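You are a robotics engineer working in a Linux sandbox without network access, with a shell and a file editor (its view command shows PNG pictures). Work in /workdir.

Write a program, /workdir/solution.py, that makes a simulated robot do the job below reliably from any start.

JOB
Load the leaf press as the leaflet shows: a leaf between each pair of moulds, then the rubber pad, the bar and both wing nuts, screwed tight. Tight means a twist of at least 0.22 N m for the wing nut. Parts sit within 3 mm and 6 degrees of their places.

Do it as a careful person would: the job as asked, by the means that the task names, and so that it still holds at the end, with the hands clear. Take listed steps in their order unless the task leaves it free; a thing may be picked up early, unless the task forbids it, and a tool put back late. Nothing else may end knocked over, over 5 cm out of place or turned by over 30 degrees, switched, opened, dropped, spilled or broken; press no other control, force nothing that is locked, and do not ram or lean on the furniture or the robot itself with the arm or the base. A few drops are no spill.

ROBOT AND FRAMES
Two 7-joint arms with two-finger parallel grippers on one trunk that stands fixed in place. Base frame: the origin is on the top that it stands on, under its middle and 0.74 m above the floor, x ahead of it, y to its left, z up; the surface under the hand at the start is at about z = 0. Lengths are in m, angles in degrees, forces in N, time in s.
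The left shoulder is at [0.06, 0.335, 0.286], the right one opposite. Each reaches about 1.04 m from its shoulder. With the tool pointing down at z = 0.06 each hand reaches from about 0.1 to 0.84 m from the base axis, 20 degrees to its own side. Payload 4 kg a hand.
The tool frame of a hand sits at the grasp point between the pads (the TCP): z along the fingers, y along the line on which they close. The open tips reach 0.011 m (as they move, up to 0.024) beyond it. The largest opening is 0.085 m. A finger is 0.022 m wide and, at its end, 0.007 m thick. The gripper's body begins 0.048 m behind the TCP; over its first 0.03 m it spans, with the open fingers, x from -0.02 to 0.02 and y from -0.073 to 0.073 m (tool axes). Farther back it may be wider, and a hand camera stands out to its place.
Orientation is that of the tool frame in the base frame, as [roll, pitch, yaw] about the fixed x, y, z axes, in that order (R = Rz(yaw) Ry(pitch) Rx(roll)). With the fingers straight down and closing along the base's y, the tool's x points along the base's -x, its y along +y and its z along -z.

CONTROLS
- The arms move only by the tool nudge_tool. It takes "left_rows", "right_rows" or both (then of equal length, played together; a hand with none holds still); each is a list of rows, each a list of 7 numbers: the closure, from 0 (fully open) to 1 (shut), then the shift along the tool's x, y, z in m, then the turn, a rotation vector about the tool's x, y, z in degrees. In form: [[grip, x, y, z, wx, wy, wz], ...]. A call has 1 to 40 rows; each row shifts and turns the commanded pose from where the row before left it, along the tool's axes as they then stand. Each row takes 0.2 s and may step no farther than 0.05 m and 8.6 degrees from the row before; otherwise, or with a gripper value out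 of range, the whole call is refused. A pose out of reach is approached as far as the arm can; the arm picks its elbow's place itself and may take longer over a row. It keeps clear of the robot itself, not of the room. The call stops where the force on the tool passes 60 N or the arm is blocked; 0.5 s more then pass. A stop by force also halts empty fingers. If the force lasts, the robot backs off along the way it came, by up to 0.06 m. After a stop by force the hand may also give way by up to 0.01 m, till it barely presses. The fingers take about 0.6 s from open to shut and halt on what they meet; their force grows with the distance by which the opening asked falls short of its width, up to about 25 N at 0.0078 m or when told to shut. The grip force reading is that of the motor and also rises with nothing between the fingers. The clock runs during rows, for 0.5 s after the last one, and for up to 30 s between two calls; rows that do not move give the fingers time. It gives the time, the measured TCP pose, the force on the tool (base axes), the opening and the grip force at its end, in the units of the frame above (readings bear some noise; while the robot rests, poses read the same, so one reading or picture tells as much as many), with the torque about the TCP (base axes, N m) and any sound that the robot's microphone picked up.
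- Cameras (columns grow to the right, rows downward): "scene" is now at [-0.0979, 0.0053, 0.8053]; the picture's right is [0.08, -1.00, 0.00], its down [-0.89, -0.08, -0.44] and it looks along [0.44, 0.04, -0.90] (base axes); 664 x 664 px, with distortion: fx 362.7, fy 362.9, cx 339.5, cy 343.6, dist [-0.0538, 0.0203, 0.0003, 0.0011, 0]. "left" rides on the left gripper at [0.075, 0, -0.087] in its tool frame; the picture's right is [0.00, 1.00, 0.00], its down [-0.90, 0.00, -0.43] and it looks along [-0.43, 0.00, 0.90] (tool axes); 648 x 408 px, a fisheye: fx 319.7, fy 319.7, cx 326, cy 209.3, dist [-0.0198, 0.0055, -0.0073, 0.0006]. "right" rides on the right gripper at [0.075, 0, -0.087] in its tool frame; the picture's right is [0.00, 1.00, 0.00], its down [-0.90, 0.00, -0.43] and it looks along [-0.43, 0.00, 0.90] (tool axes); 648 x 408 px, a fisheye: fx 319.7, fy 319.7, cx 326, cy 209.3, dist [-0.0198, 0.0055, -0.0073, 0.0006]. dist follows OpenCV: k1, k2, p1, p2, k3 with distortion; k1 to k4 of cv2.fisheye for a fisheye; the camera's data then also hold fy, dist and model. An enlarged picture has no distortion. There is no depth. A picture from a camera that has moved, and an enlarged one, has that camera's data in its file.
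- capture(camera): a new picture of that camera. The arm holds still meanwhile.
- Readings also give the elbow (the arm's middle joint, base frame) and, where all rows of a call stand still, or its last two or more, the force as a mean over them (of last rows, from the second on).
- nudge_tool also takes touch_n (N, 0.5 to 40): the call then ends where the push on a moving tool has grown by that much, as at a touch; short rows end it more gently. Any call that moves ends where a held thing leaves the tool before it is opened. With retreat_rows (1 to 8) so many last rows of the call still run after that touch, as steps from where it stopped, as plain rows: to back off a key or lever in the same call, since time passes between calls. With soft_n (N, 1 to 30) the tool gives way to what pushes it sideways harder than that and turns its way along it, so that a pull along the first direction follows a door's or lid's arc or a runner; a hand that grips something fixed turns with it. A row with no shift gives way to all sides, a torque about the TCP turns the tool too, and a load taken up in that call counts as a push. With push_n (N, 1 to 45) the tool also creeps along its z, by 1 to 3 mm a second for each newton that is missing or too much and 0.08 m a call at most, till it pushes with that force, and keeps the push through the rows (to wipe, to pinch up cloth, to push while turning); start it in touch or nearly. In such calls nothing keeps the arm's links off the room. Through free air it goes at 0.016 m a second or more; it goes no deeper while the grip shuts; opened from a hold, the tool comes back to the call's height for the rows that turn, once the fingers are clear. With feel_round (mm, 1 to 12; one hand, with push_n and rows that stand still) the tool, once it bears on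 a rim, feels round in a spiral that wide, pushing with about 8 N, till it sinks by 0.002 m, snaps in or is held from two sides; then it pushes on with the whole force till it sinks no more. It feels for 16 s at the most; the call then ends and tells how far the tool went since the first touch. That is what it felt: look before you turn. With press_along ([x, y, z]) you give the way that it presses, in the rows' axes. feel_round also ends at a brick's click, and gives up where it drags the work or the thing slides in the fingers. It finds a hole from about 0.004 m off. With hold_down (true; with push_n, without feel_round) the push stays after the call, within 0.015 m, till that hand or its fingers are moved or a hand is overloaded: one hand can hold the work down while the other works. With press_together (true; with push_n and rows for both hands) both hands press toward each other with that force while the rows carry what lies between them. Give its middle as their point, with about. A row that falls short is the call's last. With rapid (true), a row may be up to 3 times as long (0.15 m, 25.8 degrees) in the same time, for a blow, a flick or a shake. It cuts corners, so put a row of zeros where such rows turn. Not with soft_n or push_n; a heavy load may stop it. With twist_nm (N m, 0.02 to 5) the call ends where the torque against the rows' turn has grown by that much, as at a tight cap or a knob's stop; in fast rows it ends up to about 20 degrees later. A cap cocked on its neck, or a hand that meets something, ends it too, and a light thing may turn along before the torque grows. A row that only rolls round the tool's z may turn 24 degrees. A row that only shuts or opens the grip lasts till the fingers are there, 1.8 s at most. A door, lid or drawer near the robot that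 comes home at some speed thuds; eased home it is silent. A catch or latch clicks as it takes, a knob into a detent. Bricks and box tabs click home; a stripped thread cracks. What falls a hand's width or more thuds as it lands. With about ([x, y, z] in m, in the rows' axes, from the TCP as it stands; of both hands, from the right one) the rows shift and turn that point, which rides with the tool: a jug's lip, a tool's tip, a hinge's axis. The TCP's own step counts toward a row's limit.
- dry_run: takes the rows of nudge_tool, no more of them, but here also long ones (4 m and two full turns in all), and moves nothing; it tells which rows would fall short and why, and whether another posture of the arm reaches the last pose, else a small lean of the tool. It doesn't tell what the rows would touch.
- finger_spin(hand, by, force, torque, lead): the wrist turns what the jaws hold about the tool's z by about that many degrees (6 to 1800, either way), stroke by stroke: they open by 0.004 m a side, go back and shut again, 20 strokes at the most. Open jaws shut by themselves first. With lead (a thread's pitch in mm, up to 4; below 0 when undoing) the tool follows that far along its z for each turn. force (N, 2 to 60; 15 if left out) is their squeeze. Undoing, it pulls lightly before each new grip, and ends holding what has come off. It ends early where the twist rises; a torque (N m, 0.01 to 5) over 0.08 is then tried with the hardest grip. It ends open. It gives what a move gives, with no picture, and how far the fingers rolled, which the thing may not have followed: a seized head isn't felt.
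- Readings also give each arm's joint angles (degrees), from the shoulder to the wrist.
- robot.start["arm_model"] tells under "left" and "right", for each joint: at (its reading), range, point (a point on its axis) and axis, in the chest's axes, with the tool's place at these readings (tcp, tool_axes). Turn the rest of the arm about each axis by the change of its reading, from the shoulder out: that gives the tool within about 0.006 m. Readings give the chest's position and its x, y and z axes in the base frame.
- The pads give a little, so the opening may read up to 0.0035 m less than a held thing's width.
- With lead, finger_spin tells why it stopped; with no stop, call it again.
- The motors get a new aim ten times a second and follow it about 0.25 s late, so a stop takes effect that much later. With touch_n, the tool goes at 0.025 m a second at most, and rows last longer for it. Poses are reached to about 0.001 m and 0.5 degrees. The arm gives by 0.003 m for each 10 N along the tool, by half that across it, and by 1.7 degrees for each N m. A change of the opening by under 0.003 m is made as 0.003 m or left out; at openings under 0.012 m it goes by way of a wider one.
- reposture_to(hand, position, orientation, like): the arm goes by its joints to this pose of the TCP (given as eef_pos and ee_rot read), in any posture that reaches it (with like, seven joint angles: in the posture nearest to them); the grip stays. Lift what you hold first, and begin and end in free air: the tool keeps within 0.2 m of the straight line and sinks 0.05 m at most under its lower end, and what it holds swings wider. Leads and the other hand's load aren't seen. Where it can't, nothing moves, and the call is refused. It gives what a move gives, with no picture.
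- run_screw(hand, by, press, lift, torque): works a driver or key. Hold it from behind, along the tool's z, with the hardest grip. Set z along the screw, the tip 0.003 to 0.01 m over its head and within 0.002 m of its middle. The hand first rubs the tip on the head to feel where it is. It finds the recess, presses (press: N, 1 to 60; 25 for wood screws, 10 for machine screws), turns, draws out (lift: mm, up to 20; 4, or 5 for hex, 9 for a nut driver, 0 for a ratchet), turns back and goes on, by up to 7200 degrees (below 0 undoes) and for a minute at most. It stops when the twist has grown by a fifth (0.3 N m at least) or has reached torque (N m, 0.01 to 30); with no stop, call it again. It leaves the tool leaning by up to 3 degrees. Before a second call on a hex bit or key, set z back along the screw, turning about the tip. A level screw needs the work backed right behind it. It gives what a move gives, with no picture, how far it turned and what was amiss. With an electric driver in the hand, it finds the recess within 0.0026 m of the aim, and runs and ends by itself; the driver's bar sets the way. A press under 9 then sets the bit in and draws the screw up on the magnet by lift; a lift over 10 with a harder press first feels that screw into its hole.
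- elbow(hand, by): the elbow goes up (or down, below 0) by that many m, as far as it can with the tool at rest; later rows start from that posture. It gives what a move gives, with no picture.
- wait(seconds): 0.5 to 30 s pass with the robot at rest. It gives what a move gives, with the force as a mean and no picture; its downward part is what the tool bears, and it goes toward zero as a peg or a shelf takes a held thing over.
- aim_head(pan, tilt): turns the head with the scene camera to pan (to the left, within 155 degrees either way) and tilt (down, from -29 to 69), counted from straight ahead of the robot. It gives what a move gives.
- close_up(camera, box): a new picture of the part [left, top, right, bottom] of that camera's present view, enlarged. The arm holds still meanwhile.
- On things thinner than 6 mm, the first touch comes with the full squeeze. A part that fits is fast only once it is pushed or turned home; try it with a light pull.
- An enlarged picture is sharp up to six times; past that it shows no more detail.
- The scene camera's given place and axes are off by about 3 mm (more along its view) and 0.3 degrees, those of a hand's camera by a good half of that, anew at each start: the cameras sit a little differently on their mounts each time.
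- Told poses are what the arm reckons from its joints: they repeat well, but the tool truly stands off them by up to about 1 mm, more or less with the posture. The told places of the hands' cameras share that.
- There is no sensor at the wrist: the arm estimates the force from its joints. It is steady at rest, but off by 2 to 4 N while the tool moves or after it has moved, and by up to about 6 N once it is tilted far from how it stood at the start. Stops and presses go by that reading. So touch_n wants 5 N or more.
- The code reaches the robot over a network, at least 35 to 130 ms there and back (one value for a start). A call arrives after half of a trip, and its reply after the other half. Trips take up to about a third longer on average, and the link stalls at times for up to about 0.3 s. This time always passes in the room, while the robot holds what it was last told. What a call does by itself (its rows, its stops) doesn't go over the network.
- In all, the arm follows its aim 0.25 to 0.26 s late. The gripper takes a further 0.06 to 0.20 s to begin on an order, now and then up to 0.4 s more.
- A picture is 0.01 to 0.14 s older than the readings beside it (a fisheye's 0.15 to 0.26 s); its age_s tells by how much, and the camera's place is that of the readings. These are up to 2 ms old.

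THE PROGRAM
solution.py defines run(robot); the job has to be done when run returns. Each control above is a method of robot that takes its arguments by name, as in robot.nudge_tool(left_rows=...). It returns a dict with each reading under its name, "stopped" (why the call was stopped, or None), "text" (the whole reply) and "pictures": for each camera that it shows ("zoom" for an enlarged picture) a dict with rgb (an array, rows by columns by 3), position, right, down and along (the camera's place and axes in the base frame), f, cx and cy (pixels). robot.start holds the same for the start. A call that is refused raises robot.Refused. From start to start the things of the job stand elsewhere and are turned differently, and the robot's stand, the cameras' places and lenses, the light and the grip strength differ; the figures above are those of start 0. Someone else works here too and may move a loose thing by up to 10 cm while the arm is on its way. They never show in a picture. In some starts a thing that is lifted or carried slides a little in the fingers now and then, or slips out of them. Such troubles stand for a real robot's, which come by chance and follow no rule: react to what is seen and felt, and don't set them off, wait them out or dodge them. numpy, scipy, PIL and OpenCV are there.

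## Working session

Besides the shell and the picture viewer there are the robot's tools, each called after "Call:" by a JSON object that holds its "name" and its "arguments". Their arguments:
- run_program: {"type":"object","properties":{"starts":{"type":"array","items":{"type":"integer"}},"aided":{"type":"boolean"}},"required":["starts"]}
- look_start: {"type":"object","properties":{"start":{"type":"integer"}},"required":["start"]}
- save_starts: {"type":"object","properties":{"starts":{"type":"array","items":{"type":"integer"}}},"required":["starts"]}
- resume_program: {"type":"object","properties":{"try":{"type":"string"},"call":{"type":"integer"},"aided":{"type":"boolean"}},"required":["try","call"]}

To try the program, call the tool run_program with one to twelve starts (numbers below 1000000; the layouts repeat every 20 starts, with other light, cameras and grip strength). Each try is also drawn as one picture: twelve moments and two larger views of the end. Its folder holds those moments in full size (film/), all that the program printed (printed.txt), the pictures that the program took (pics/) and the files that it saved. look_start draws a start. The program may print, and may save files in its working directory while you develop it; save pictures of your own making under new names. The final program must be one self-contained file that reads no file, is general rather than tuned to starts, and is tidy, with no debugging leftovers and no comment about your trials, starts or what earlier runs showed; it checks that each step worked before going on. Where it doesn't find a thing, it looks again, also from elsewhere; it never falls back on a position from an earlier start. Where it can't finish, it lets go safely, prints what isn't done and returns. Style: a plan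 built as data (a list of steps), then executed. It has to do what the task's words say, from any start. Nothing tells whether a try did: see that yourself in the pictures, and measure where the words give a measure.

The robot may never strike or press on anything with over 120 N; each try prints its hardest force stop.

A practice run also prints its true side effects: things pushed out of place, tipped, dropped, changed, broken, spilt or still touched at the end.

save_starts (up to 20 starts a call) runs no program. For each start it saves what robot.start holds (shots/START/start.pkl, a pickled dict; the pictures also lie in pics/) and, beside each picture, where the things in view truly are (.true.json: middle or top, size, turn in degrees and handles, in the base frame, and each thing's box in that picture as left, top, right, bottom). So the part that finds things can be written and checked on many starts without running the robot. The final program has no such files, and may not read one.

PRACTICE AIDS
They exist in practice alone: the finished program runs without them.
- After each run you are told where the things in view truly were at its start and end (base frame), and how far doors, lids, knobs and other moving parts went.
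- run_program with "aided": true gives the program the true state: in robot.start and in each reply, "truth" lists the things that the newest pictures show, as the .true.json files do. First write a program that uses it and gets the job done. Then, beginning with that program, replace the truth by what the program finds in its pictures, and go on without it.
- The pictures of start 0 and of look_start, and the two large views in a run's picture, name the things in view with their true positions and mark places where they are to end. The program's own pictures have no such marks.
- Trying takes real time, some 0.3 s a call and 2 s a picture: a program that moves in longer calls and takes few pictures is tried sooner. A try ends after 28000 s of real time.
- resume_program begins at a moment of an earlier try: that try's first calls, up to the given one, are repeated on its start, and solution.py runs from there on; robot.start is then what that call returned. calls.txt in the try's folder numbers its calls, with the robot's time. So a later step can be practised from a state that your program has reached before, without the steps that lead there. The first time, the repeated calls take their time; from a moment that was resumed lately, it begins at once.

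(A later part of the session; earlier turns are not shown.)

```bash
cd /workdir && sed -n 520,1060p solution.py
```

```text
        rows, errors, weights, agree, whole = [], [], [], 0.0, 1e-9
        for view in views:
            points, tangents, weight = shape.outline(frame, view.eye, view.hidden_by)
            if len(points) < 8:
                continue
            pixels, across, offsets, clarity, shown, scale = edge_offsets(
                view, moved(frame, points), tangents @ frame[:3, :3].T, width)
            shifts = [view.project(moved(nudged(frame, 1e-5 * way), points)) - pixels for way in freedom]
            rows.append(np.einsum("knj,nj->nk", shifts, across) / 1e-5)
            errors.append(offsets)
            spread = max(0.5 * width * scale, 0.7)
            weights.append(weight * shown * clarity / (1 + (offsets / spread) ** 2))
            agree += np.sum(weight * shown * clarity * (np.abs(offsets) < max(0.4 * MM * scale, 1.2)))
            whole += np.sum(weight * shown)
        if whole < 5:
            return frame, 0.0
        rows, errors, weights = np.vstack(rows), np.hstack(errors), np.hstack(weights)
        step = np.linalg.solve(rows.T @ (rows * weights[:, None]) + np.diag(prior),
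                               rows.T @ (weights * errors) - prior * total)
        total += step
        frame, support = nudged(frame, step @ freedom), agree / whole
    return frame, support


def best_fit(shape, starts, views, freedom=LEVEL, reach=2 * MM):
    """The best of the fits from several starts; parallel edges mislead a single one.

    The starts are tried a few at a time, until the pictures bear one out well.
    """
    best = (starts[0], 0.0)
    for first in range(0, len(starts), 7):
        fits = [fit(shape, start, views, freedom, reach) for start in starts[first:first + 7]]
        best = max([best, *fits], key=lambda hit: hit[1])
        if best[1] > 0.78:
            break
    return best


def around(frame, *spreads):
    """A frame and rings of frames round it."""
    return [frame] + [pose(*shift) @ frame for spread in spreads for shift in circle(spread, corners=6)]


# ---------------------------------------------------------------- finding things

def tint_of(view, points, table):
    red, green, blue = np.log((view.colour(points) + 4) / (table + 4))
    return green, red - green, green - blue


def has_tint(kind, frame, view, table):
    spots = rectangle(kind.length * 0.55, kind.width * (0.3 if kind is LEAF else 0.75))
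    spots = np.vstack([spots, spots * [0.4, 1]])
    tint = tint_of(view, moved(frame, np.c_[spots, np.full(8, kind.height)]), table)
    return all(low <= value <= high for value, (low, high) in zip(tint, kind.tint))


def table_colour(chart):
    colours = chart.rgb[chart.seen]
    order = np.argsort(colours.sum(1))
    return np.median(colours[order[len(order) // 2:len(order) * 9 // 10]], 0)


def find_parts(kind, view, zone, half, rest=None, least=0.45):
    """The parts of a kind that a view shows lying in a zone, as (score, frame)."""
    rest = kind.rest if rest is None else rest
    step = 3 * MM if kind.long else 2 * MM
    chart = Chart(view, raised(zone, rest + kind.height), half, step)
    if not chart.seen.any():
        return []
    table = table_colour(chart)
    yaws = np.arange(0, 180, min(10.0, np.degrees(4 * step / kind.length)))
    attitudes = [pose(z=-kind.height, yaw=yaw) for yaw in yaws]
    hits = [(score, frame) for score, frame in chart.match(kind.face, attitudes, 3 * kind.count + 9, kind.width / 2)
            if score > least and has_tint(kind, frame, view, table)]
    return [(score, fit(kind.face, frame, [view], FLAT, reach=1.5 * step)[0])
            for score, frame in distinct(kind, hits)]


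def distinct(kind, hits):
    """The best of these (score, frame) that do not overlap."""
    kept = []
    for score, frame in sorted(hits, key=lambda hit: -hit[0]):
        if all(gap_between(frame, other) > kind.width * 0.9 for _, other in kept):
            kept.append((score, frame))
    return kept[:kind.count]


def by_holes(kind, frame, view):
    """A strip's frame, slid along its length to where a view shows one of its holes; or None."""
    hits = []
    for x in STUD_Y:
        hole = frame @ pose(x=x, z=kind.height)
        score, found = Chart(view, hole, (0.055, 0.012), 0.4 * MM).match(HOLE, [np.eye(4)])[0]
        hits.append((score, (inverse(hole) @ found)[0, 3]))
    score, offset = max(hits)
    return frame @ pose(x=offset) if score > 0.3 else None


def find_press(view):
    chart = Chart(view, pose(0.35, 0, PLATE_TOP), (0.3, 0.45), 3 * MM)
    attitudes = [pose(z=-PLATE_TOP, yaw=yaw) for yaw in np.arange(-30, 30, 1.5)]
    inside = np.c_[np.vstack([rectangle(0.07, 0.26), rectangle(0.02, 0.2)]), np.full(8, PLATE_TOP)]
    for score, frame in chart.match(PRESS_FACE, attitudes, 5):
        if score > 0.5 and tint_of(view, moved(frame, inside), table_colour(chart))[0] < -0.35:
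            return fit(PRESS_FACE, frame, [view], FLAT, reach=4 * MM)[0]
    return None


def measure_press(rough, views):
    """The press's frame by two views from close by, or None."""
    first, second = (Chart(view, raised(rough, PLATE_TOP), (0.08, 0.2), MM) for view in views)
    attitudes = [pose(z=-PLATE_TOP, yaw=yaw) for yaw in np.arange(-3, 3.1, 0.5)]
    starts = [frame for _, frame in first.match(PRESS_SHAPE, attitudes, 4, 3 * MM, [second])]
    frame, _ = best_fit(PRESS_SHAPE, starts, views, FLAT)
    frame, support = best_fit(PRESS_SHAPE, around(frame, 1.5 * MM), views, FLAT)
    return frame if support > 0.5 else None


def find_leaflet(view, press):
    """The frame of the middle of the leaflet's foot, found by its print, or None."""
    step = 3
    chart = Chart(view, press @ pose(x=0.21) @ LEAFLET_LEAN @ pose(x=0.15), (0.27, 0.5), step * MM)
    tone = np.log(chart.rgb.mean(2) + 10)
    ink = np.clip(cv2.dilate(cv2.GaussianBlur(tone, (0, 0), 1.5), np.ones((15, 15))) - tone, 0, 0.7)
    pattern = np.zeros((300 // step, 420 // step), np.float32)
    for patch in LEAFLET_PRINT:
        cv2.fillPoly(pattern, [np.round((patch[:, ::-1] + [210, 0]) / step).astype(np.int32)], 1.0)
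    scores = cv2.matchTemplate(ink, cv2.GaussianBlur(pattern, (0, 0), 2), cv2.TM_CCOEFF_NORMED)
    row, column = np.unravel_index(scores.argmax(), scores.shape)
    if scores.max() < 0.4:
        return None
    sight = chart.points[row, column + 210 // step] - view.eye
    return pose(*(view.eye - sight * view.eye[2] / sight[2]), yaw=yaw_of(press))


def specks(view, zone, half, known, count=4):
    """Small, lone things on the table that no known solid accounts for, as (score, place).

    Their edges run every way, which tells them from the table's rim and from long shadows.
    """
    chart = Chart(view, raised(zone, 0.01), half, 1.5 * MM)
    points = chart.points[::2, ::2]
    on_table = view.eye + (points.reshape(-1, 3) - view.eye) * view.eye[2] / (view.eye[2] - 0.01)
    covered = np.zeros(len(on_table), bool)
    for frame, solid in known:
        covered |= solid.hides(moved(inverse(frame), on_table), moved(inverse(frame), view.eye))
    clear = cv2.dilate(covered.reshape(points.shape[:2]).astype(np.uint8), np.ones((7, 7))) == 0
    edges = chart.edges * np.linalg.norm(chart.edges, axis=2, keepdims=True)
    energy = cv2.blur(np.linalg.norm(edges, axis=2), (2, 2))[::2, ::2] * clear
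    edges = cv2.blur(edges, (2, 2))[::2, ::2] * clear[..., None]
    radius = np.hypot(*np.mgrid[-14:15, -14:15]) * 3
    core, ring = (mask / mask.sum() for mask in (radius < 18, (radius > 30) & (radius < 42)))
    score = cv2.filter2D(energy, -1, core - ring) - np.linalg.norm(cv2.filter2D(edges, -1, core), axis=2)
    places = []
    while len(places) < count and score.max() > 0.02:
        cell = np.unravel_index(score.argmax(), score.shape)
        places.append((float(score[cell]), points[cell]))
        cv2.circle(score, (int(cell[1]), int(cell[0])), 10, 0.0, -1)
    return places


def find_nut(view, place, floor=0.0):
    """The frame of a wing nut near a place, however it lies, and the fit's worth."""
    chart = Chart(view, pose(place[0], place[1], floor + 0.011), 0.04, 0.6 * MM)
    fits = []
    for rest in NUT_RESTS:
        frame = chart.match(NUT.shape, [pose(z=-0.011, yaw=yaw) @ rest for yaw in range(0, 360, 8)])[0][1]
        fits.append(best_fit(NUT.shape, [frame, *around(frame, MM)[1::2]], [view], FLAT, 1.5 * MM))
    return max(fits, key=lambda hit: hit[1])


def has_hue(kind, frame, view, table):
    """Whether a part that lies any way round has its own hue nearly all over."""
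    shares = itertools.product(np.linspace(-0.42, 0.42, 7), np.linspace(-0.4, 0.4, 5), (0.3, 0.7))
    inside = moved(frame, np.array(list(shares)) * kind.size * MM)
    hues = [tint_of(view, point[None], table)[1:] for point in inside[view.visible(inside)]]
    low, high = np.transpose(kind.tint[1:])
    return sum(np.all((low < hue) & (hue < high)) for hue in hues) > max(0.85 * len(hues), 25)


def find_strays(kind, views, spot, known):
    """The parts of a kind that two views show near a spot, however and on whatever they lie, as (support, frame).

    The frames of known parts are tried too, so that these are not taken for something else.
    """
    def charts(height):
        return [Chart(view, pose(*spot[:2], height), 0.07 + kind.length / 2, step) for view in views]

    step, turn, pitches = (3 * MM, 2, [7]) if kind.long else (kind.length / 40, 10, [20, 90])
    floors = np.linspace(0, STUD_TOP, 11) if kind.long else np.arange(0, 72 if kind is NUT else 46, 4.5) * MM
    rests = NUT_RESTS if kind is NUT else [
        *(kind.resting(roll) for roll in (0, 21, 45, 90)), *(kind.resting(pitch=pitch) for pitch in pitches)]
    starts = list(known)
    for rest in rests:
        level, found = Part(kind, rest).middle[2], []
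        attitudes = [pose(yaw=yaw, z=-level) @ rest for yaw in range(0, 360, turn)]
        for floor in floors:
            first, second = charts(floor + level)
            found += first.match(kind.body, attitudes, 3, kind.width / 2, [second])
        starts += [frame for _, frame in found[:3] + sorted(found[3:], key=lambda hit: -hit[0])[:5]]
    hits, tables = [], [table_colour(chart) for chart in charts(0.0)]
    for frame in starts:
        for reach in (2.5 * step, 1.5 * MM):
            frame, support = fit(kind.body, frame, views, FREE, reach)
        if support > 0.55 and (kind is NUT or any(has_hue(kind, frame, *pair) for pair in zip(views, tables))):
            hits.append((support, right_way_up(kind, frame, views)))
    return [(support, frame) for support, frame in distinct(kind, hits)
            if Part(kind, frame).floor > -4 * MM and gap_between(frame, pose(*spot)) < 0.1]


def as_found(kind, frame, views):
    """The part with this frame, astray unless it lies on the table as it should."""
    part = Part(kind, frame)
    if kind is NUT:
        return Part(kind, frame, astray=part.floor > 4 * MM)
    corners = kind.solids[0].starts
    for roll in (0, 90, -90, 180):
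        rest = pose(*part.middle[:2], yaw=yaw_of(frame)) @ kind.resting(roll)
        apart = np.linalg.norm(moved(rest, corners) - moved(frame, corners), axis=1).max()
        if apart < 10 * MM:
            rest, support = best_fit(kind.body, around(rest, 2 * MM), views, FLAT)
            if apart < 4 * MM or support > fit(kind.body, frame, views, FREE)[1] - 0.08:
                return Part(kind, rest, astray=roll != 0)
    return Part(kind, frame, astray=True)


def right_way_up(kind, frame, views):
    """This frame or the same upside down, whichever a mould's engraving bears out; a strip has no top."""
    def evidence(way):
        if not kind.engraving:
            return way[2, 2]
        support = fit(kind.engraving, way, views, SHIFT, 1.5 * MM)[1]
        return support - 0.5 if support else 0.0
    return frame if kind is NUT else max(frame, frame @ pose(z=kind.height, roll=180), key=evidence)


# ---------------------------------------------------------------- the arms

UPPER_ARM, FOREARM, WRIST_TO_TCP = 0.4208, 0.3143, 0.3095
AT_REST = pose(yaw=180) @ DOWN


class Link:
    """The robot's controls, with its latest readings."""

    def __init__(self, robot):
        self.robot, self.readings = robot, dict(robot.start)

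    def call(self, control, **arguments):
        reply = getattr(self.robot, control)(**arguments)
        self.readings.update(reply)
        return reply

    def picture(self, camera, box=None):
        if box is None:
            return self.call("capture", camera=camera)["pictures"][camera]
        return self.call("close_up", camera=camera, box=[float(v) for v in box])["pictures"]["zoom"]


class Reach:
    """What an arm can do with its elbow up.

    A stance is the wrist's bearing, distance and height from the shoulder, the tool's
    lean and its twist. Blending stances gives paths that keep within the joints' ranges.
    """

    def __init__(self, shoulder):
        self.shoulder = np.asarray(shoulder)

    def stance(self, tool):
        wrist = moved(tool, [0, 0, -WRIST_TO_TCP]) - self.shoulder
        bearing = np.degrees(np.arctan2(wrist[1], wrist[0]))
        local = (pose(yaw=-bearing) @ tool)[:3, :3]
        lean = unit(np.cross([0, 0, -1], local[:, 2])) * np.degrees(np.arccos(np.clip(-local[2, 2], -1, 1)))
        upright = AT_REST[:3, :3].T @ Rotation.from_rotvec(-lean, degrees=True).as_matrix() @ local
        return np.array([bearing, np.hypot(*wrist[:2]), wrist[2], *lean[:2], yaw_of(upright)])

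    def tool(self, stance):
        bearing, radius, height, lean_x, lean_y, twist = stance
        lean = pose(x=radius, z=height)
        lean[:3, :3] = Rotation.from_rotvec([lean_x, lean_y, 0], degrees=True).as_matrix()
        return pose(*self.shoulder, yaw=bearing) @ lean @ AT_REST @ pose(z=WRIST_TO_TCP, yaw=twist)

    def joints(self, tool):
        """Joint angles, each counted about its link or about the arm's left."""
        bearing, radius, height, *_, twist = self.stance(tool)
        span = np.hypot(radius, height)
        elbow = np.arccos(np.clip((span ** 2 - UPPER_ARM ** 2 - FOREARM ** 2) / (2 * UPPER_ARM * FOREARM), -1, 1))
        lift = np.arctan2(radius, height) - np.arctan2(FOREARM * np.sin(elbow), UPPER_ARM + FOREARM * np.cos(elbow))
        lift, elbow = np.degrees([lift, elbow])
        hand = inverse(pose(yaw=bearing, pitch=lift + elbow)) @ tool @ pose(yaw=180)
        roll = wrapped(np.degrees(np.arctan2(hand[1, 2], hand[0, 2])), 180)
        hand = pose(yaw=-roll) @ hand
        bend = np.degrees(np.arctan2(hand[0, 2], hand[2, 2]))
        spin = twist + wrapped(yaw_of(pose(pitch=-bend) @ hand) - twist)
        return np.array([bearing, lift, 0.0, elbow, roll, bend, spin])

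    def elbow(self, tool):
        """About where the elbow goes: the arm swings it sideways to help the last joint."""
        bearing, lift, *_, spin = self.joints(tool)
        return self.shoulder + moved(pose(yaw=bearing, pitch=lift), [0, 0, UPPER_ARM]) + [0, 0.85 * MM * spin, 0]

    def margin(self, tool):
        """Degrees by which the hardest-pressed joint stays within its range."""
        bearing, _, _, elbow, _, bend, spin = self.joints(tool)
        return min(3 * (95 - abs(bearing)), 3 * (145 - elbow), elbow - 15, 117 - abs(bend), 175 - abs(spin))


class Arm:
    """One arm with its gripper and its camera."""

    def __init__(self, link, side):
        self.link, self.side = link, side
        self.outward = 1 if side == "left" else -1
        joints = link.readings["arm_model"][side]["point"]
        self.reach = Reach(np.add(link.readings["chest position"], [*joints[0][:2], joints[1][2]]))
        self.lens = link.readings["pictures"][side]
        self.mount, self.closure = MOUNT, 0.0
        self.parking = self.reach.tool([min(0, 10 * self.outward), 0.42, 0.36, 0, 0, 0])

    def reading(self, name):
        return self.link.readings[f"{self.side}_{name}"]

    @property
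    def tool(self):
        roll, pitch, yaw = self.reading("ee_rot")
        return pose(*self.reading("eef_pos"), yaw, pitch, roll)

    @property
    def opening(self):
        return self.reading("opening")

    @property
    def contorted(self):
        """Whether the elbow or the wrist has swung over to where the joints soon run out."""
        return max(abs(self.reading("joint angles")[k]) for k in (2, 4)) > 95

    def rows_through(self, frames, pace):
        """Rows that lead through these frames; a frame given twice is a pause."""
        rows, at = [], self.tool
        for goal in frames:
            shift, turn = goal[:3, 3] - at[:3, 3], turn_between(at, goal)
            count = 1 + int(max(np.linalg.norm(shift) / pace, np.linalg.norm(turn) / 8.4))
            for k in range(count):
                axes = at[:3, :3] @ Rotation.from_rotvec(turn * k / count, degrees=True).as_matrix()
                rows.append([self.closure, *(axes.T @ shift / count), *(turn / count)])
            at = goal
        return rows

    def play(self, rows, **options):
        """Run rows; returns why they were stopped, or None."""
        for first in range(0, len(rows), 40):
            chunk = np.array(rows[first:first + 40], float).tolist()
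            stopped = self.link.call("nudge_tool", **{f"{self.side}_rows": chunk}, **options)["stopped"]
            if stopped:
                return stopped
        return None

    def move(self, *frames, pace=0.036, **options):
        return self.play(self.rows_through(frames, pace), **options)

    def steer(self, goal, span=0.0):
        """Move to a pose in free air and correct until the readings bear it out.

        Something held that reaches `span` from the tool has its ends brought right, too.
        """
        for gain in (1.0, 0.7, 0.7, 0.7, 0.7, 0.7):
            shift, turn = (goal - self.tool)[:3, 3], np.radians(goal[:3, :3] @ turn_between(self.tool, goal))
            if np.linalg.norm([*shift, *(0.02 * turn), 0.7 * span * turn[2]]) < 0.55 * MM:
                break
            if self.move(nudged(self.tool, gain * np.r_[shift, turn]), pace=0.015):
                raise Trouble(f"the {self.side} hand was stopped")

    def rise(self, height):
        """Go straight up, slowly at first."""
        start = self.tool
        rows = self.rows_through([raised(start, min(height, 0.02))], 0.007)
        self.play(rows + self.rows_through([raised(start, max(height - 0.02, 0))], 0.03))
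        self.settle()

    def roll(self, angle, pace=12.0, advance=0.0):
        """Rows that turn the tool about its own axis."""
        count = int(abs(angle) / pace + 0.999)
        return [[self.closure, 0, 0, advance / count, 0, 0, angle / count] for _ in range(count)]

    def press_down(self, force, rows, **options):
        down = self.tool[:3, :3].T @ [0, 0, -1]
        return self.play(rows, push_n=force, press_along=down.tolist(), **options)

    def still(self, count=1):
        return [[self.closure, 0, 0, 0, 0, 0, 0]] * count

    def set_opening(self, opening):
        self.closure = float(np.clip(1 - opening / WIDEST, 0, 1))
        self.play(self.still(2))

    def settle(self):
        self.link.call("wait", seconds=0.5)

    def reposture(self, tool):
        mirror = self.outward * np.array([-1, 1, 1, 1, 1, 1, 1])
        like = self.reach.joints(tool) * np.where(np.arange(7) % 2, 1, mirror)
        angles = Rotation.from_matrix(tool[:3, :3]).as_euler("xyz", degrees=True)
        self.link.call("reposture_to", hand=self.side, position=tool[:3, 3].tolist(),
                       orientation=angles.tolist(), like=like.tolist())
        self.settle()

    def get_clear(self):
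        """Go well up, to where the arm can change its posture."""
        for _ in range(6):
            if self.tool[2, 3] < 0.25:
                self.rise(0.28 - self.tool[2, 3])
        if self.tool[2, 3] < 0.17:
            raise Trouble(f"the {self.side} arm cannot get free")

    def viewpoint(self, point, distance, yaw, lean=0.0):
        """The tool's pose from which the camera looks at a point from this far."""
        attitude = pose(yaw=yaw) @ DOWN @ pose(pitch=lean)
        return pose(*(point - moved(attitude @ self.mount, [0, 0, distance]))) @ attitude

    def look(self, around=None, radius=0.05, hidden_by=()):
        """A view from the hand's camera, enlarged round a point if one is given."""
        camera, box = self.tool @ self.mount, None
        if around is not None:
            local = moved(inverse(camera), around)
            box = box_round(self.lens, project(self.lens, local), radius / np.linalg.norm(local))
        own = [(self.tool, solid) for solid in hand_solids(self.opening)]
        return View(self.link.picture(self.side, box), camera, own + list(hidden_by))

    def calibrate(self):
        """Find how the camera sits on the hand from where it sees the open fingers."""
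        view = View(self.link.picture(self.side, [166, 200, 486, 400]), MOUNT)
        shifts = itertools.product((0, -3, 3), (0, -2, 2, -4, 4), (0, -4, 4))
        starts = [pose(*shift) for shift in np.array(sorted(shifts, key=np.linalg.norm)) * MM]
        pads, support = fit(PADS, best_fit(PADS, starts, [view], SHIFT)[0], [view], SHIFT, stiffness=0.001)
        self.mount = inverse(pads) @ MOUNT
        return support > 0.75


def box_round(lens_data, pixel, angle):
    size = np.array(lens_data["rgb"].shape[1::-1])
    half = min(lens_data["f"] * angle, size.min() / 2)
    middle = np.clip(pixel, half, size - half)
    return [*(middle - half), *(middle + half)]


# ---------------------------------------------------------------- choosing grips and routes

class Obstacles:
    """Solids, each with the frame it stands in, to measure clearances against."""

    def __init__(self, solids):
        normals = [solid.normals @ frame[:3, :3].T for frame, solid in solids]
        self.offsets = np.hstack([solid.offsets + turned @ frame[:3, 3]
                                  for (frame, solid), turned in zip(solids, normals)])
        self.first = np.cumsum([0] + [len(turned) for turned in normals[:-1]])
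        self.normals = np.vstack(normals)

    def gaps(self, tools, balls):
        """The least gap to each solid of balls that ride on a tool through these frames."""
        least = np.inf
        for tool in tools:
            depth = self.normals @ moved(tool, balls[:, :3]).T - self.offsets[:, None]
            least = np.minimum(least, (np.maximum.reduceat(depth, self.first) - balls[:, 3]).min(1))
        return least


def part_balls(kind, frame):
    """Points over the underside and the top of a part."""
    along = np.linspace(-0.5, 0.5, int(kind.length / 0.008) + 2) * kind.length
    points = list(itertools.product(along, np.linspace(-0.5, 0.5, 5) * kind.width, (0, kind.height)))
    return np.c_[moved(frame, points), np.zeros(len(points))]


@dataclass(eq=False)
class Grip:
    """Where the tool stands in a part's axes, how wide it holds, and how awkward that is."""
    tool: np.ndarray
    width: float
    slack: float
    cost: float
    leeway: float = 5 * MM

    @property
    def opening(self):
        return min(self.width + self.slack, WIDEST)

    @property
    def release(self):
        return min(self.width + self.leeway, WIDEST)


def grips_across(turn, width, tip, leans, offsets=(0,), cost=0.0, slacks=(12, 5), leeway=5):
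    """Grips on a level part with the finger tips `tip` over its underside (all in mm)."""
    grips = []
    for flip, lean, offset, slack in itertools.product((0, 180), leans, offsets, slacks):
        corner = 9 * abs(np.sin(np.radians(lean)))
        tips = pose(z=(tip + corner) * MM, yaw=turn + flip) @ pose(x=offset * MM) @ DOWN @ pose(pitch=lean)
        grips.append(Grip(tips @ pose(z=-tip_reach(width * MM)), width * MM, slack * MM,
                          cost + (lean / 20) ** 2 + abs(offset) / 10 + 0.5 * (slack < 8), leeway * MM))
    return grips


LEANS = (0, 12, -12, 24, -24, 34, -34)
AWKWARD = 12
HUB_WIDTH, HUB_TURN = 17.7 * MM, -22.5
GRIPS = {
    LOWER: grips_across(90, 80, 5.5, LEANS, slacks=[5]) + grips_across(0, 44, 5.5, LEANS, (0, 14, -14), 0.3),
    UPPER: grips_across(90, 80, 3, LEANS, slacks=[5]) + grips_across(0, 44, 3, LEANS, (0, 14, -14), 0.3),
    LEAF: grips_across(0, 27, -3.5, (0, 12, -12), leeway=1.6),
    PAD: grips_across(0, 40, 1.5, LEANS, (0, 80, -80)),
    BAR: grips_across(0, 40, 2.5, LEANS),
    NUT: grips_across(HUB_TURN, HUB_WIDTH / MM, 1.5, (0, 12, -12, 24, -24), slacks=[14]),
}


def beyond_wings(nut, distance):
    """A frame on the table under a fallen nut's axis, this far from its foot, with x toward the foot."""
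    heading = np.degrees(np.arctan2(-nut.frame[1, 2], -nut.frame[0, 2]))
    return pose(*moved(nut.frame, [0, 0, distance])[:2], nut.floor, heading)


def slanted(lean, width, clearance):
    """A tool that leans over the origin, with the lowest corner of its finger tips just over it."""
    tips = DOWN @ pose(pitch=-lean) @ pose(x=-np.clip(lean / 3, -11, 11) * MM)
    lowest = moved(tips, np.array([[11, 0, 0], [-11, 0, 0]]) * MM)[:, 2].min()
    return raised(tips, clearance - lowest) @ pose(z=-tip_reach(width))


def wing_grips(nut):
    """Grips on the wing tips of a fallen nut."""
    spot = inverse(nut.frame) @ beyond_wings(nut, 19 * MM)
    return [Grip(spot @ slanted(lean, NUT.length, 0.4 * MM) @ pose(yaw=flip), NUT.length - MM, 14 * MM,
                 abs(lean - 40) / 30)
            for lean in (-25, -12, 0, 12, 25, 35, 45, 55) for flip in (0, 180)]


def tumbled_grips(kind):
    """Grips on a mould from all round, which serve to turn it over."""
    faces = np.eye(4), pose(z=kind.height, roll=180)
```

```bash
cd /workdir && sed -n 1060,1560p solution.py
```

```text
    faces = np.eye(4), pose(z=kind.height, roll=180)
    ways = [(pose(yaw=90), kind.length, 5 * MM, 0.0)] + [
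        (pose(x=x), kind.width, 9 * MM, 0.5 + 30 * abs(x)) for x in (0, 0.014, -0.014, 0.026, -0.026)]
    return [Grip(face @ way @ slanted(lean, width, 2.5 * MM) @ pose(yaw=flip), width, slack, cost + (lean / 40) ** 2)
            for face in faces for way, width, slack, cost in ways for lean in range(-60, 61, 15) for flip in (0, 180)]


def grips_on(part):
    if part.kind is NUT:
        return wing_grips(part) if part.fallen else GRIPS[NUT]
    return tumbled_grips(part.kind) if part.astray and not part.kind.long else GRIPS[part.kind]


@dataclass(eq=False)
class Transfer:
    """A way to take a part and to put it down."""
    arm: Arm
    part: Part
    grip: Grip
    place: np.ndarray
    cost: float

    @property
    def pick(self):
        return self.part.frame @ self.grip.tool


def strain(arm, tool, obstacles, opening):
    """The cost of lowering a hand to a pose: high near joint limits and obstacles."""
    margin = min(arm.reach.margin(tool), arm.reach.margin(raised(tool, 0.07)))
    if margin < 4 or tool[2, 2] > -0.5:
        return np.inf
    gaps = obstacles.gaps([raised(tool, height) for height in (0, 0.02, 0.045)], hand_balls(opening)) / MM
    if gaps.min() < 0.3 or obstacles.gaps([np.eye(4)], np.array([[*arm.reach.elbow(tool), 0.08]])).min() < 0:
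        return np.inf
    return (max(0, 40 - margin) / 20) ** 2 + np.sum(np.maximum(0, 7 - gaps) ** 2) / 25


def crossing(arm, point):
    """The cost of reaching over to the other arm's side."""
    return (max(0.0, -arm.outward * point[1]) / 0.04) ** 2


def swinging(arm, part, grip, place):
    """The cost of swinging a part round, which takes much room if it is long."""
    before, after = (arm.reach.stance(frame @ grip.tool)[5] for frame in (part.frame, place))
    return (part.kind.length * (after - before) / 20) ** 2


def best_transfer(arms, part, places, obstacles):
    """The cheapest way to bring a part to one of the places (frame, cost), or None."""
    best = None
    for grip, arm in itertools.product(sorted(grips_on(part), key=lambda g: g.cost), arms):
        if best and grip.cost >= best.cost:
            break
        taking = grip.cost + crossing(arm, part.middle) + strain(arm, part.frame @ grip.tool, obstacles, grip.opening)
        for place, extra in places:
            if taking + extra < (best.cost if best else np.inf):
                cost = taking + extra + swinging(arm, part, grip, place)
                cost += strain(arm, place @ grip.tool, obstacles, grip.release)
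                if cost < (best.cost if best else np.inf):
                    best = Transfer(arm, part, grip, place, cost)
    return best


def route(reach, start, goal, obstacles, balls):
    """Frames that lead up, across and down to a goal, as low as is safe, pausing at the corners."""
    best = (np.inf, None)
    for rise, tuck in itertools.product((0, 0.02, 0.04, 0.06, 0.09, 0.12, 0.16), (0, 0.05, 0.11)):
        top = min(max(start[2, 3], goal[2, 3]), 0.2) + rise
        a, b = (reach.stance(raised(end, max(0, top - end[2, 3]))) for end in (start, goal))
        shares = np.linspace(0, 1, 3 * int(np.max(np.abs(b - a) / [3.5, 0.03, 0.03, 7, 7, 7.5])) + 4)
        stances = a + shares[:, None] * (b - a)
        stances[:, 1] -= np.clip(stances[:, 1] - 0.28, 0, tuck) * np.sin(np.pi * shares)
        path = [reach.tool(stance) for stance in stances]
        risk = np.linalg.norm(np.maximum(0.02 - obstacles.gaps(path, balls), 0))
        if risk < best[0] - 0.5 * MM:
            best = (risk, [path[0], *path[::3], path[-1], goal])
        if risk < 0.5 * MM:
            break
    return best[1]


# ---------------------------------------------------------------- knowing the bench

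NEAREST = 0.14  # closer to the robot than this, the cameras see mostly the robot itself


class Bench:
    """The robot at its bench: what lies where, and how to move and look round it."""

    def __init__(self, robot):
        self.link = Link(robot)
        self.arms = [Arm(self.link, side) for side in ("left", "right")]
        self.press = self.leaflet = self.hold = self.lost = None
        self.loose, self.placed, self.misses = [], [], []
        self.scene_error = np.zeros(3)

    def parts(self, kind):
        return [part for part in self.loose if part.kind is kind]

    def missing(self, kind):
        return kind.count - sum(part.kind is kind for part in self.placed)

    def record(self, kind, frame):
        self.placed.append(Part(kind, frame))
        return self.placed[-1]

    def placed_at(self, kind, frame):
        return min((part for part in self.placed if part.kind is kind),
                   key=lambda part: gap_between(part.frame, frame))

    def things(self, but=None):
        """All solids that stand on the table."""
        fixed = [(self.press, solid) for solid in PRESS_SOLIDS + ROOM_SOLIDS] + [(self.leaflet, LEAFLET_SOLID)]
        return fixed + [solid for part in self.loose + self.placed if part is not but for solid in part.solids]

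    def obstacles(self, but=None):
        return Obstacles(self.things(but) + [(np.eye(4), solid) for solid in (TABLE_TOP, *ROBOT_SOLIDS)])

    def has_room_for(self, part, others=()):
        """Whether a part could lie there and not be inside the press, its load, the rack or these others."""
        solids = [(self.press, solid) for solid in PRESS_SOLIDS]
        solids += [solid for other in (*self.placed, *self.parts(RACK), *others) for solid in other.solids]
        core = np.array([(x, y, z) for x, y in circle(1, corners=4) for z in (1, 2)]) * part.kind.size / 4 * MM
        return Obstacles(solids).gaps([part.frame], np.c_[core, np.zeros(8)]).min() > -1.5 * MM

    def free_spots(self, part, count=2):
        """Clear places on the table, handy for the arms and near a part."""
        others, balls = Obstacles(self.things(but=part)), np.array([[0, 0, 0.003, part.kind.length / 2]])
        spots = [pose(x, side * y) for x in np.arange(0.3, 0.52, 0.03) for y in np.arange(0.18, 0.48, 0.03)
                 for side in (1, -1)]
        spots.sort(key=lambda spot: gap_between(spot, part.frame) + 2 * abs(spot[0, 3] - 0.38)
                   + 5 * max(0.0, 0.06 - others.gaps([spot], balls).min()))
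        return spots[:count]

    def other(self, arm):
        return self.arms[arm is self.arms[0]]

    def held_by(self, arm):
        return self.hold is not None and self.hold.arm is arm

    # Moving

    def travel(self, arm, goal, alone=True):
        """Take a hand, with what it holds, to a pose in free air."""
        if alone:
            self.park(self.other(arm))
        if not self.follow_route(arm, goal) or (arm.contorted and not self.held_by(arm)):
            arm.get_clear()
            if self.held_by(arm):
                self.hold.check()
            arm.reposture(arm.parking)
            if not self.follow_route(arm, goal):
                raise Trouble(f"the {arm.side} hand fell short")

    def follow_route(self, arm, goal):
        """Tells whether the hand got to its goal."""
        balls = hand_balls(round(max(arm.opening, WIDEST * (1 - arm.closure)), 3))
        if self.held_by(arm):
            balls = np.vstack([balls, part_balls(self.hold.kind, self.hold.frame)])
        if arm.move(*route(arm.reach, arm.tool, goal, self.obstacles(), balls)):
            raise Trouble(f"the {arm.side} hand was stopped on its way")
        arm.settle()
        return np.linalg.norm(arm.tool[:3, 3] - goal[:3, 3]) < 0.01

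    def park(self, arm):
        if np.linalg.norm(arm.tool[:3, 3] - arm.parking[:3, 3]) > 0.02:
            self.travel(arm, arm.parking, alone=False)
            if abs(arm.reading("joint angles")[2]) > 10:
                arm.reposture(arm.parking)
        if arm.closure:
            arm.set_opening(WIDEST)
            arm.settle()

    # Looking

    def look_at(self, point, distance, radius=None, suits=lambda camera: True):
        """A view of a point from the hand that most easily gets its camera to a place that suits."""
        obstacles = self.obstacles()
        options = [(arm, arm.viewpoint(point, distance, yaw, lean))
                   for arm in self.arms for lean in (10, -10) for yaw in range(0, 360, 30)]
        costs = [crossing(arm, point) + strain(arm, tool, obstacles, WIDEST) + 100 * (not suits(tool @ arm.mount))
                 for arm, tool in options]
        if min(costs) == np.inf:
            raise Trouble("no hand can get there to look")
        arm, tool = options[np.argmin(costs)]
        arm.closure = 0.0
        self.travel(arm, tool)
        return arm.look(point, radius) if radius else arm.look()

    def look_over(self, part):
        return self.look_at(part.middle, 0.15 + part.kind.length / 2, 0.03 + part.kind.length / 2)

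    def look_from_two_sides(self, point, kind):
        """The cameras stand apart; for a strip they do so across the press, along which it is carried."""
        size, axes = (kind.length / 2, 1) if kind.long else (0.04, 2)
        first = self.look_at(point, 0.2 + size, 0.08 + size)
        return first, self.look_at(point, 0.2 + size, 0.08 + size, lambda camera: np.linalg.norm(
            (camera - first.frame)[:axes, 3]) > 0.6 * (0.2 + size))

    def overview(self, box=None, hidden_by=()):
        """A view from the head, less the error that it showed for the press."""
        picture = self.link.picture("scene", box)
        return View({**picture, "position": picture["position"] - self.scene_error}, hidden_by=hidden_by)

    def get_ready(self):
        """Calibrate the cameras, measure the press and find the parts."""
        for arm in self.arms:
            arm.reposture(arm.parking)
            if not arm.calibrate():
                arm.reposture(arm.parking @ pose(yaw=40))
                if not arm.calibrate():
                    raise Trouble(f"the {arm.side} camera does not make out the fingers")
        for pan, tilt in ((0, 62), (25, 55), (-25, 55)):
            self.link.call("aim_head", pan=pan, tilt=tilt)
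            scene = self.overview()
            self.press = find_press(scene)
            self.leaflet = None if self.press is None else find_leaflet(scene, self.press)
            if self.leaflet is not None:
                break
        else:
            raise Trouble("the press and its leaflet are not to be seen")
        arm, views = self.arms[0], []
        for y in (0.095, -0.095):
            point = moved(self.press, [0, y, PLATE_TOP])
            self.travel(arm, arm.viewpoint(point, 0.21, 180 - 40 * np.sign(y)))
            views.append(arm.look(point, 0.085))
        press = measure_press(self.press, views)
        if press is None:
            raise Trouble("the press could not be measured")
        self.scene_error += (self.press - press)[:3, 3]
        self.press = press
        self.survey()

    def survey(self):
        """Find all loose parts anew, with the arms out of the way."""
        for arm in self.arms:
            self.park(arm)
        scene = self.overview()
        leaflet = find_leaflet(scene, self.press)
        self.leaflet = self.leaflet if leaflet is None else leaflet
        screen = scene.hidden_by = [(self.leaflet, LEAFLET_SOLID)]

        def enlarge(point, radius):
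            box = box_round(scene.picture, scene.project(point), radius / np.linalg.norm(point - scene.eye))
            return self.overview(box, screen)

        sides = [(arm, self.press @ pose(y=arm.outward * 0.28)) for arm in self.arms]
        zooms = [(enlarge(zone[:3, 3], 0.35), zone) for _, zone in sides]
        looks = [(arm.look(hidden_by=screen), zone) for arm, zone in sides]
        self.loose = []
        for kind in (RACK, LOWER, UPPER, LEAF, PAD, BAR):
            self.gather(kind, [(scene, self.press)] if kind in (PAD, BAR) else zooms + looks)
        self.gather_nuts(zooms, enlarge)

    def short_of(self, kind):
        return len(self.parts(kind)) < self.missing(kind)

    def credible(self, kind, hits, least):
        """The best of these (score, frame), leaving out where there is no room or a closer look found nothing."""
        hits = [(score - 0.15 * sum(miss.kind is kind and gap_between(miss.frame, frame) < 0.02
                                    for miss in self.misses), frame)
                for score, frame in hits if self.has_room_for(Part(kind, frame))]
        return [(score, frame) for score, frame in distinct(kind, hits) if score > least]

    def keep(self, kind, hits):
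        """Add the likeliest of these (score, frame) to the loose parts, as far as any are missing."""
        known = [part for part in self.placed + self.loose if part.kind is kind]
        hits = [hit for hit in hits if all(gap_between(part.frame, hit[1]) > 0.03 for part in known)]
        self.loose += [Part(kind, frame) for _, frame in self.credible(kind, hits, 0.4)[:kind.count - len(known)]]

    def gather(self, kind, sightings):
        if self.missing(kind):
            self.keep(kind, [hit for view, zone in sightings for hit in find_parts(kind, view, zone, (0.3, 0.34))])

    def gather_nuts(self, sightings, enlarge):
        known = self.things() + [(arm.tool, solid) for arm in self.arms for solid in hand_solids(arm.opening)]
        found = [(score, place) for view, zone in sightings for score, place in specks(view, zone, (0.3, 0.34), known)
                 if place[0] > NEAREST]
        for _, place in sorted(found, key=lambda speck: -speck[0])[:8]:
            if self.short_of(NUT):
                frame, support = find_nut(enlarge(place, 0.06), place)
                self.keep(NUT, [(support, frame)] if support > 0.62 else [])

    def hunt(self, lost):
        """Look from two sides where a part was lost, and farther out until none is missing."""
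        kind = lost.kind
        for spot in around(pose(*lost.middle[:2], 0.02), 0.11):
            with suppress(Trouble):
                views = self.look_from_two_sides(spot[:3, 3], kind)
                known = [part.frame for part in self.placed + self.loose if part.kind is kind]
                others = [part for part in self.loose if part.kind is not kind]
                hits = [(support, frame) for support, frame in find_strays(kind, views, spot[:3, 3], known)
                        if self.has_room_for(Part(kind, frame), others)]
                for support, frame in self.credible(kind, hits, 0.62 if kind is NUT else 0.57):
                    same = [part for part in self.parts(kind) if gap_between(part.frame, frame) < kind.length / 3]
                    if same or self.short_of(kind) or support > 0.8:
                        self.loose = [as_found(kind, frame, views)] + [part for part in self.loose if part not in same]
            if not self.short_of(kind):
                break

    def search(self, kind):
        """The loose parts of a kind; if none is known, the hands look round the table for one."""
        lookouts = [pose(x, side * y) for y in (0.2, 0.42, 0.0) for x in (0.22, 0.44) for side in (1, -1)][:-1]
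        for zone in lookouts:
            if self.parts(kind):
                break
            with suppress(Trouble):
                view = self.look_at(zone[:3, 3], 0.34)
                view.hidden_by.append((self.leaflet, LEAFLET_SOLID))
                if kind is NUT:
                    self.gather_nuts([(view, zone)], lambda point, radius: self.look_at(point, 0.2, radius))
                else:
                    self.gather(kind, [(view, zone)])
        if not self.parts(kind):
            self.misses.clear()
            raise Trouble(f"no {kind.name} is to be found")
        return self.parts(kind)


# ---------------------------------------------------------------- taking and putting down

SPREADS = (3 * MM, 7 * MM, 13 * MM)  # how far round its last known place a part is looked for
SEATED = 1.6 * MM  # a hand that stops higher than this over its goal has met something


@dataclass(eq=False)
class Hold:
    """A part in a hand. Its frame is in the tool's axes; `origin` is where it was taken from."""
    arm: Arm
    kind: Kind
    frame: np.ndarray
    grip: Grip
    origin: np.ndarray

    @property
    def part(self):
        return Part(self.kind, self.arm.tool @ self.frame)

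    @property
    def firm(self):
        return self.arm.opening > 0.55 * self.grip.width and self.arm.reading("grip_force") > 8

    @property
    def square(self):
        return self.firm and abs(self.arm.opening - self.grip.width) < 4.5 * MM

    @property
    def shape(self):
        """The rubber pad gives in the grip, all along its length."""
        if self.kind is PAD:
            return Shape([block(PAD.size[0], self.arm.opening / MM, PAD.size[2])], floor=PAD.size[2] - 1)
        return self.kind.shape

    def tool_for(self, place):
        return place @ inverse(self.frame)

    def check(self):
        if not self.square:
            raise Trouble(f"the {self.kind.name} is not held as it should be")

    def slides(self):
        """Where the part may have slid to in the fingers, the likeliest first."""
        pivot = self.arm.tool @ pose(z=tip_reach(self.grip.width) - 5 * MM)
        steps = np.array([0, 3, -3, 6, -6, 10, -10]) * MM
        slides = sorted(itertools.product(steps, repeat=3), key=np.linalg.norm)[:98]
        return [pivot @ pose(x=x, z=z, pitch=np.degrees(2 * dip / self.kind.length)) @ inverse(pivot) @ self.part.frame
                for x, z, dip in slides]

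    def measure(self, view):
        """See how the part sits in the fingers now."""
        self.check()
        swivel = np.vstack([LEVEL, [0, 0, 0, *self.arm.tool[:3, 1]]])
        frame, support = best_fit(self.shape, self.slides(), [view], swivel, 2.5 * MM)
        level, level_support = fit(self.shape, self.part.frame, [view], LEVEL, 2.5 * MM)
        if support < 0.5:
            raise Trouble(f"the {self.kind.name} cannot be made out in the fingers")
        self.frame = inverse(self.arm.tool) @ (level if level_support > support - 0.03 else frame)


def choose(bench, parts, places):
    """The cheapest way to bring one of the parts to one of the places, or None."""
    transfers = [best_transfer(bench.arms, part, places, bench.obstacles(but=part)) for part in parts]
    return min(filter(None, transfers), key=lambda transfer: transfer.cost, default=None)


def sight(bench, part, view, spreads):
    """Correct a loose part's frame by a view from close by. A strip may have one end up on something."""
    starts = around(part.frame, *spreads)
    if spreads:
        starts[:0] = [fit(part.shape, part.frame, [view], FLAT, reach * MM, 0.002)[0] for reach in (10, 20)]
    frame, support = best_fit(part.shape, starts, [view], LEVEL if part.kind.long and not spreads else FLAT, 3 * MM)
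    if support < 0.6:
        bench.misses.append(part)
        raise Trouble(f"the {part.kind.name} is no longer where it was")
    slid = by_holes(part.kind, frame, view) if spreads and part.kind.long else None
    part.frame = frame if slid is None else slid
    if spreads and not part.astray and right_way_up(part.kind, frame, [view]) is not frame:
        bench.lost = part
        raise Trouble(f"the {part.kind.name} lies upside down")


def inspect(bench, part):
    """Look at a loose part from close by, to see how it lies."""
    view = bench.look_over(part)
    if part.kind is NUT:
        part.frame = find_nut(view, part.middle, part.floor if part.astray else 0.0)[0]
    sight(bench, part, view, () if part.kind is NUT else SPREADS)
    return part


def take(bench, transfer):
    """Pick a part up, looking on the way that it is still there."""
    arm, part, grip = transfer.arm, transfer.part, transfer.grip

    def look():
        return arm.look() if part.kind.long else arm.look(part.middle, part.kind.length / 2 + 0.03)

    arm.closure = 1 - grip.opening / WIDEST
    bench.travel(arm, raised(transfer.pick, 0.12 if part.kind.long else 0.06))
    sight(bench, part, look(), SPREADS)
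    across = transfer.pick[:3, 1]
    arm.steer(pose(*0.025 * unit([0, 0, 1] - across[2] * across)) @ transfer.pick)
    arm.move(transfer.pick, pace=0.004, touch_n=8)
    if height_over(arm.tool, transfer.pick) > 2.5 * MM:
        raise Trouble(f"the fingers met something on the way to the {part.kind.name}")
    arm.settle()
    if not part.astray:
        sight(bench, part, look(), ())
    if gap_between(arm.tool, transfer.pick) > 3 * MM:
        raise Trouble(f"the {part.kind.name} has been moved")
    arm.set_opening(grip.width - 0.012)
    hold = bench.hold = Hold(arm, part.kind, inverse(arm.tool) @ part.frame, grip, part.frame)
    hold.frame[1, 3] = inverse(grip.tool)[1, 3]
    bench.loose.remove(part)
    hold.check()
    arm.rise(0.035)
    hold.check()
    return hold


def let_go(bench):
    hold, bench.hold = bench.hold, None
    hold.arm.set_opening(hold.arm.opening + hold.grip.leeway)
    hold.arm.rise(0.06)


def put_down(bench, place):
    """Set the held part on the table, by touch."""
    hold = bench.hold
    goal = hold.tool_for(place)
    bench.travel(hold.arm, raised(goal, 0.035))
    hold.arm.steer(raised(goal, 0.02))
    hold.check()
    hold.arm.move(raised(goal, 0 if hold.kind is LEAF else -3 * MM), pace=2 * MM, touch_n=7)
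    part = Part(hold.kind, place)
    let_go(bench)
    bench.loose.append(part)
    return part


def touch_down(bench, part, spots, opening, depth, leans=(0,)):
    """Set the finger tips down at the first of the spots on a part; they are to reach the others, too."""
    obstacles = bench.obstacles(but=part)
    arm, touch, cost = min(
        ((arm, touch, crossing(arm, part.middle) + abs(lean) / 20
          + sum(strain(arm, raised(spot @ touch, 4 * MM), obstacles, opening) for spot in spots))
         for arm in bench.arms for lean in leans for touch, _ in either_way(slanted(lean, opening, 0.0))),
        key=lambda option: option[2])
    if cost == np.inf:
        raise Trouble(f"no finger can get at the {part.kind.name}")
    arm.closure = 1 - opening / WIDEST
    bench.travel(arm, raised(spots[0] @ touch, 0.04))
    arm.steer(raised(spots[0] @ touch, 7 * MM))
    arm.move(raised(spots[0] @ touch, -depth), pace=MM, touch_n=6)
    return arm


def stroke(bench, part, start, end, leans=(0,)):
    """Slide the shut finger tips over a part from one spot to another, with a light push."""
    arm = touch_down(bench, part, [start, end], 0.0, 4 * MM, leans)
    arm.press_down(5, arm.still(3) + arm.rows_through([end @ inverse(start) @ arm.tool], 1.5 * MM) + arm.still(2))
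    for height in (0.005, 0.055):
        arm.rise(height)


def within_grasp(bench, strip):
    return tilt_of(strip.frame) < 15 and choose(bench, [strip], [(strip.frame, 0.0)]) is not None


def dislodge(bench, strip):
    """Push a strip to the side that has more room, high up if it stands on edge.

    If no finger fits in behind it, it is pushed along so that an end comes free.
    """
    level, behind = (0.03, 0.027) if strip.fallen else (0.003, 0.038)
    ground, half = pose(*strip.middle[:2], strip.floor + level, yaw_of(strip.frame)), strip.kind.length / 2
    others, balls = Obstacles(bench.things(but=strip)), np.linspace([-half, 0, 0, 0], [half, 0, 0, 0], 12)
    away = max((1, -1), key=lambda side: others.gaps([ground @ pose(y=side * 0.05)], balls).min())
    pushes = [((x, -away * behind), (x, away * 0.02)) for x in (0, half - 0.012, 0.012 - half)]
```

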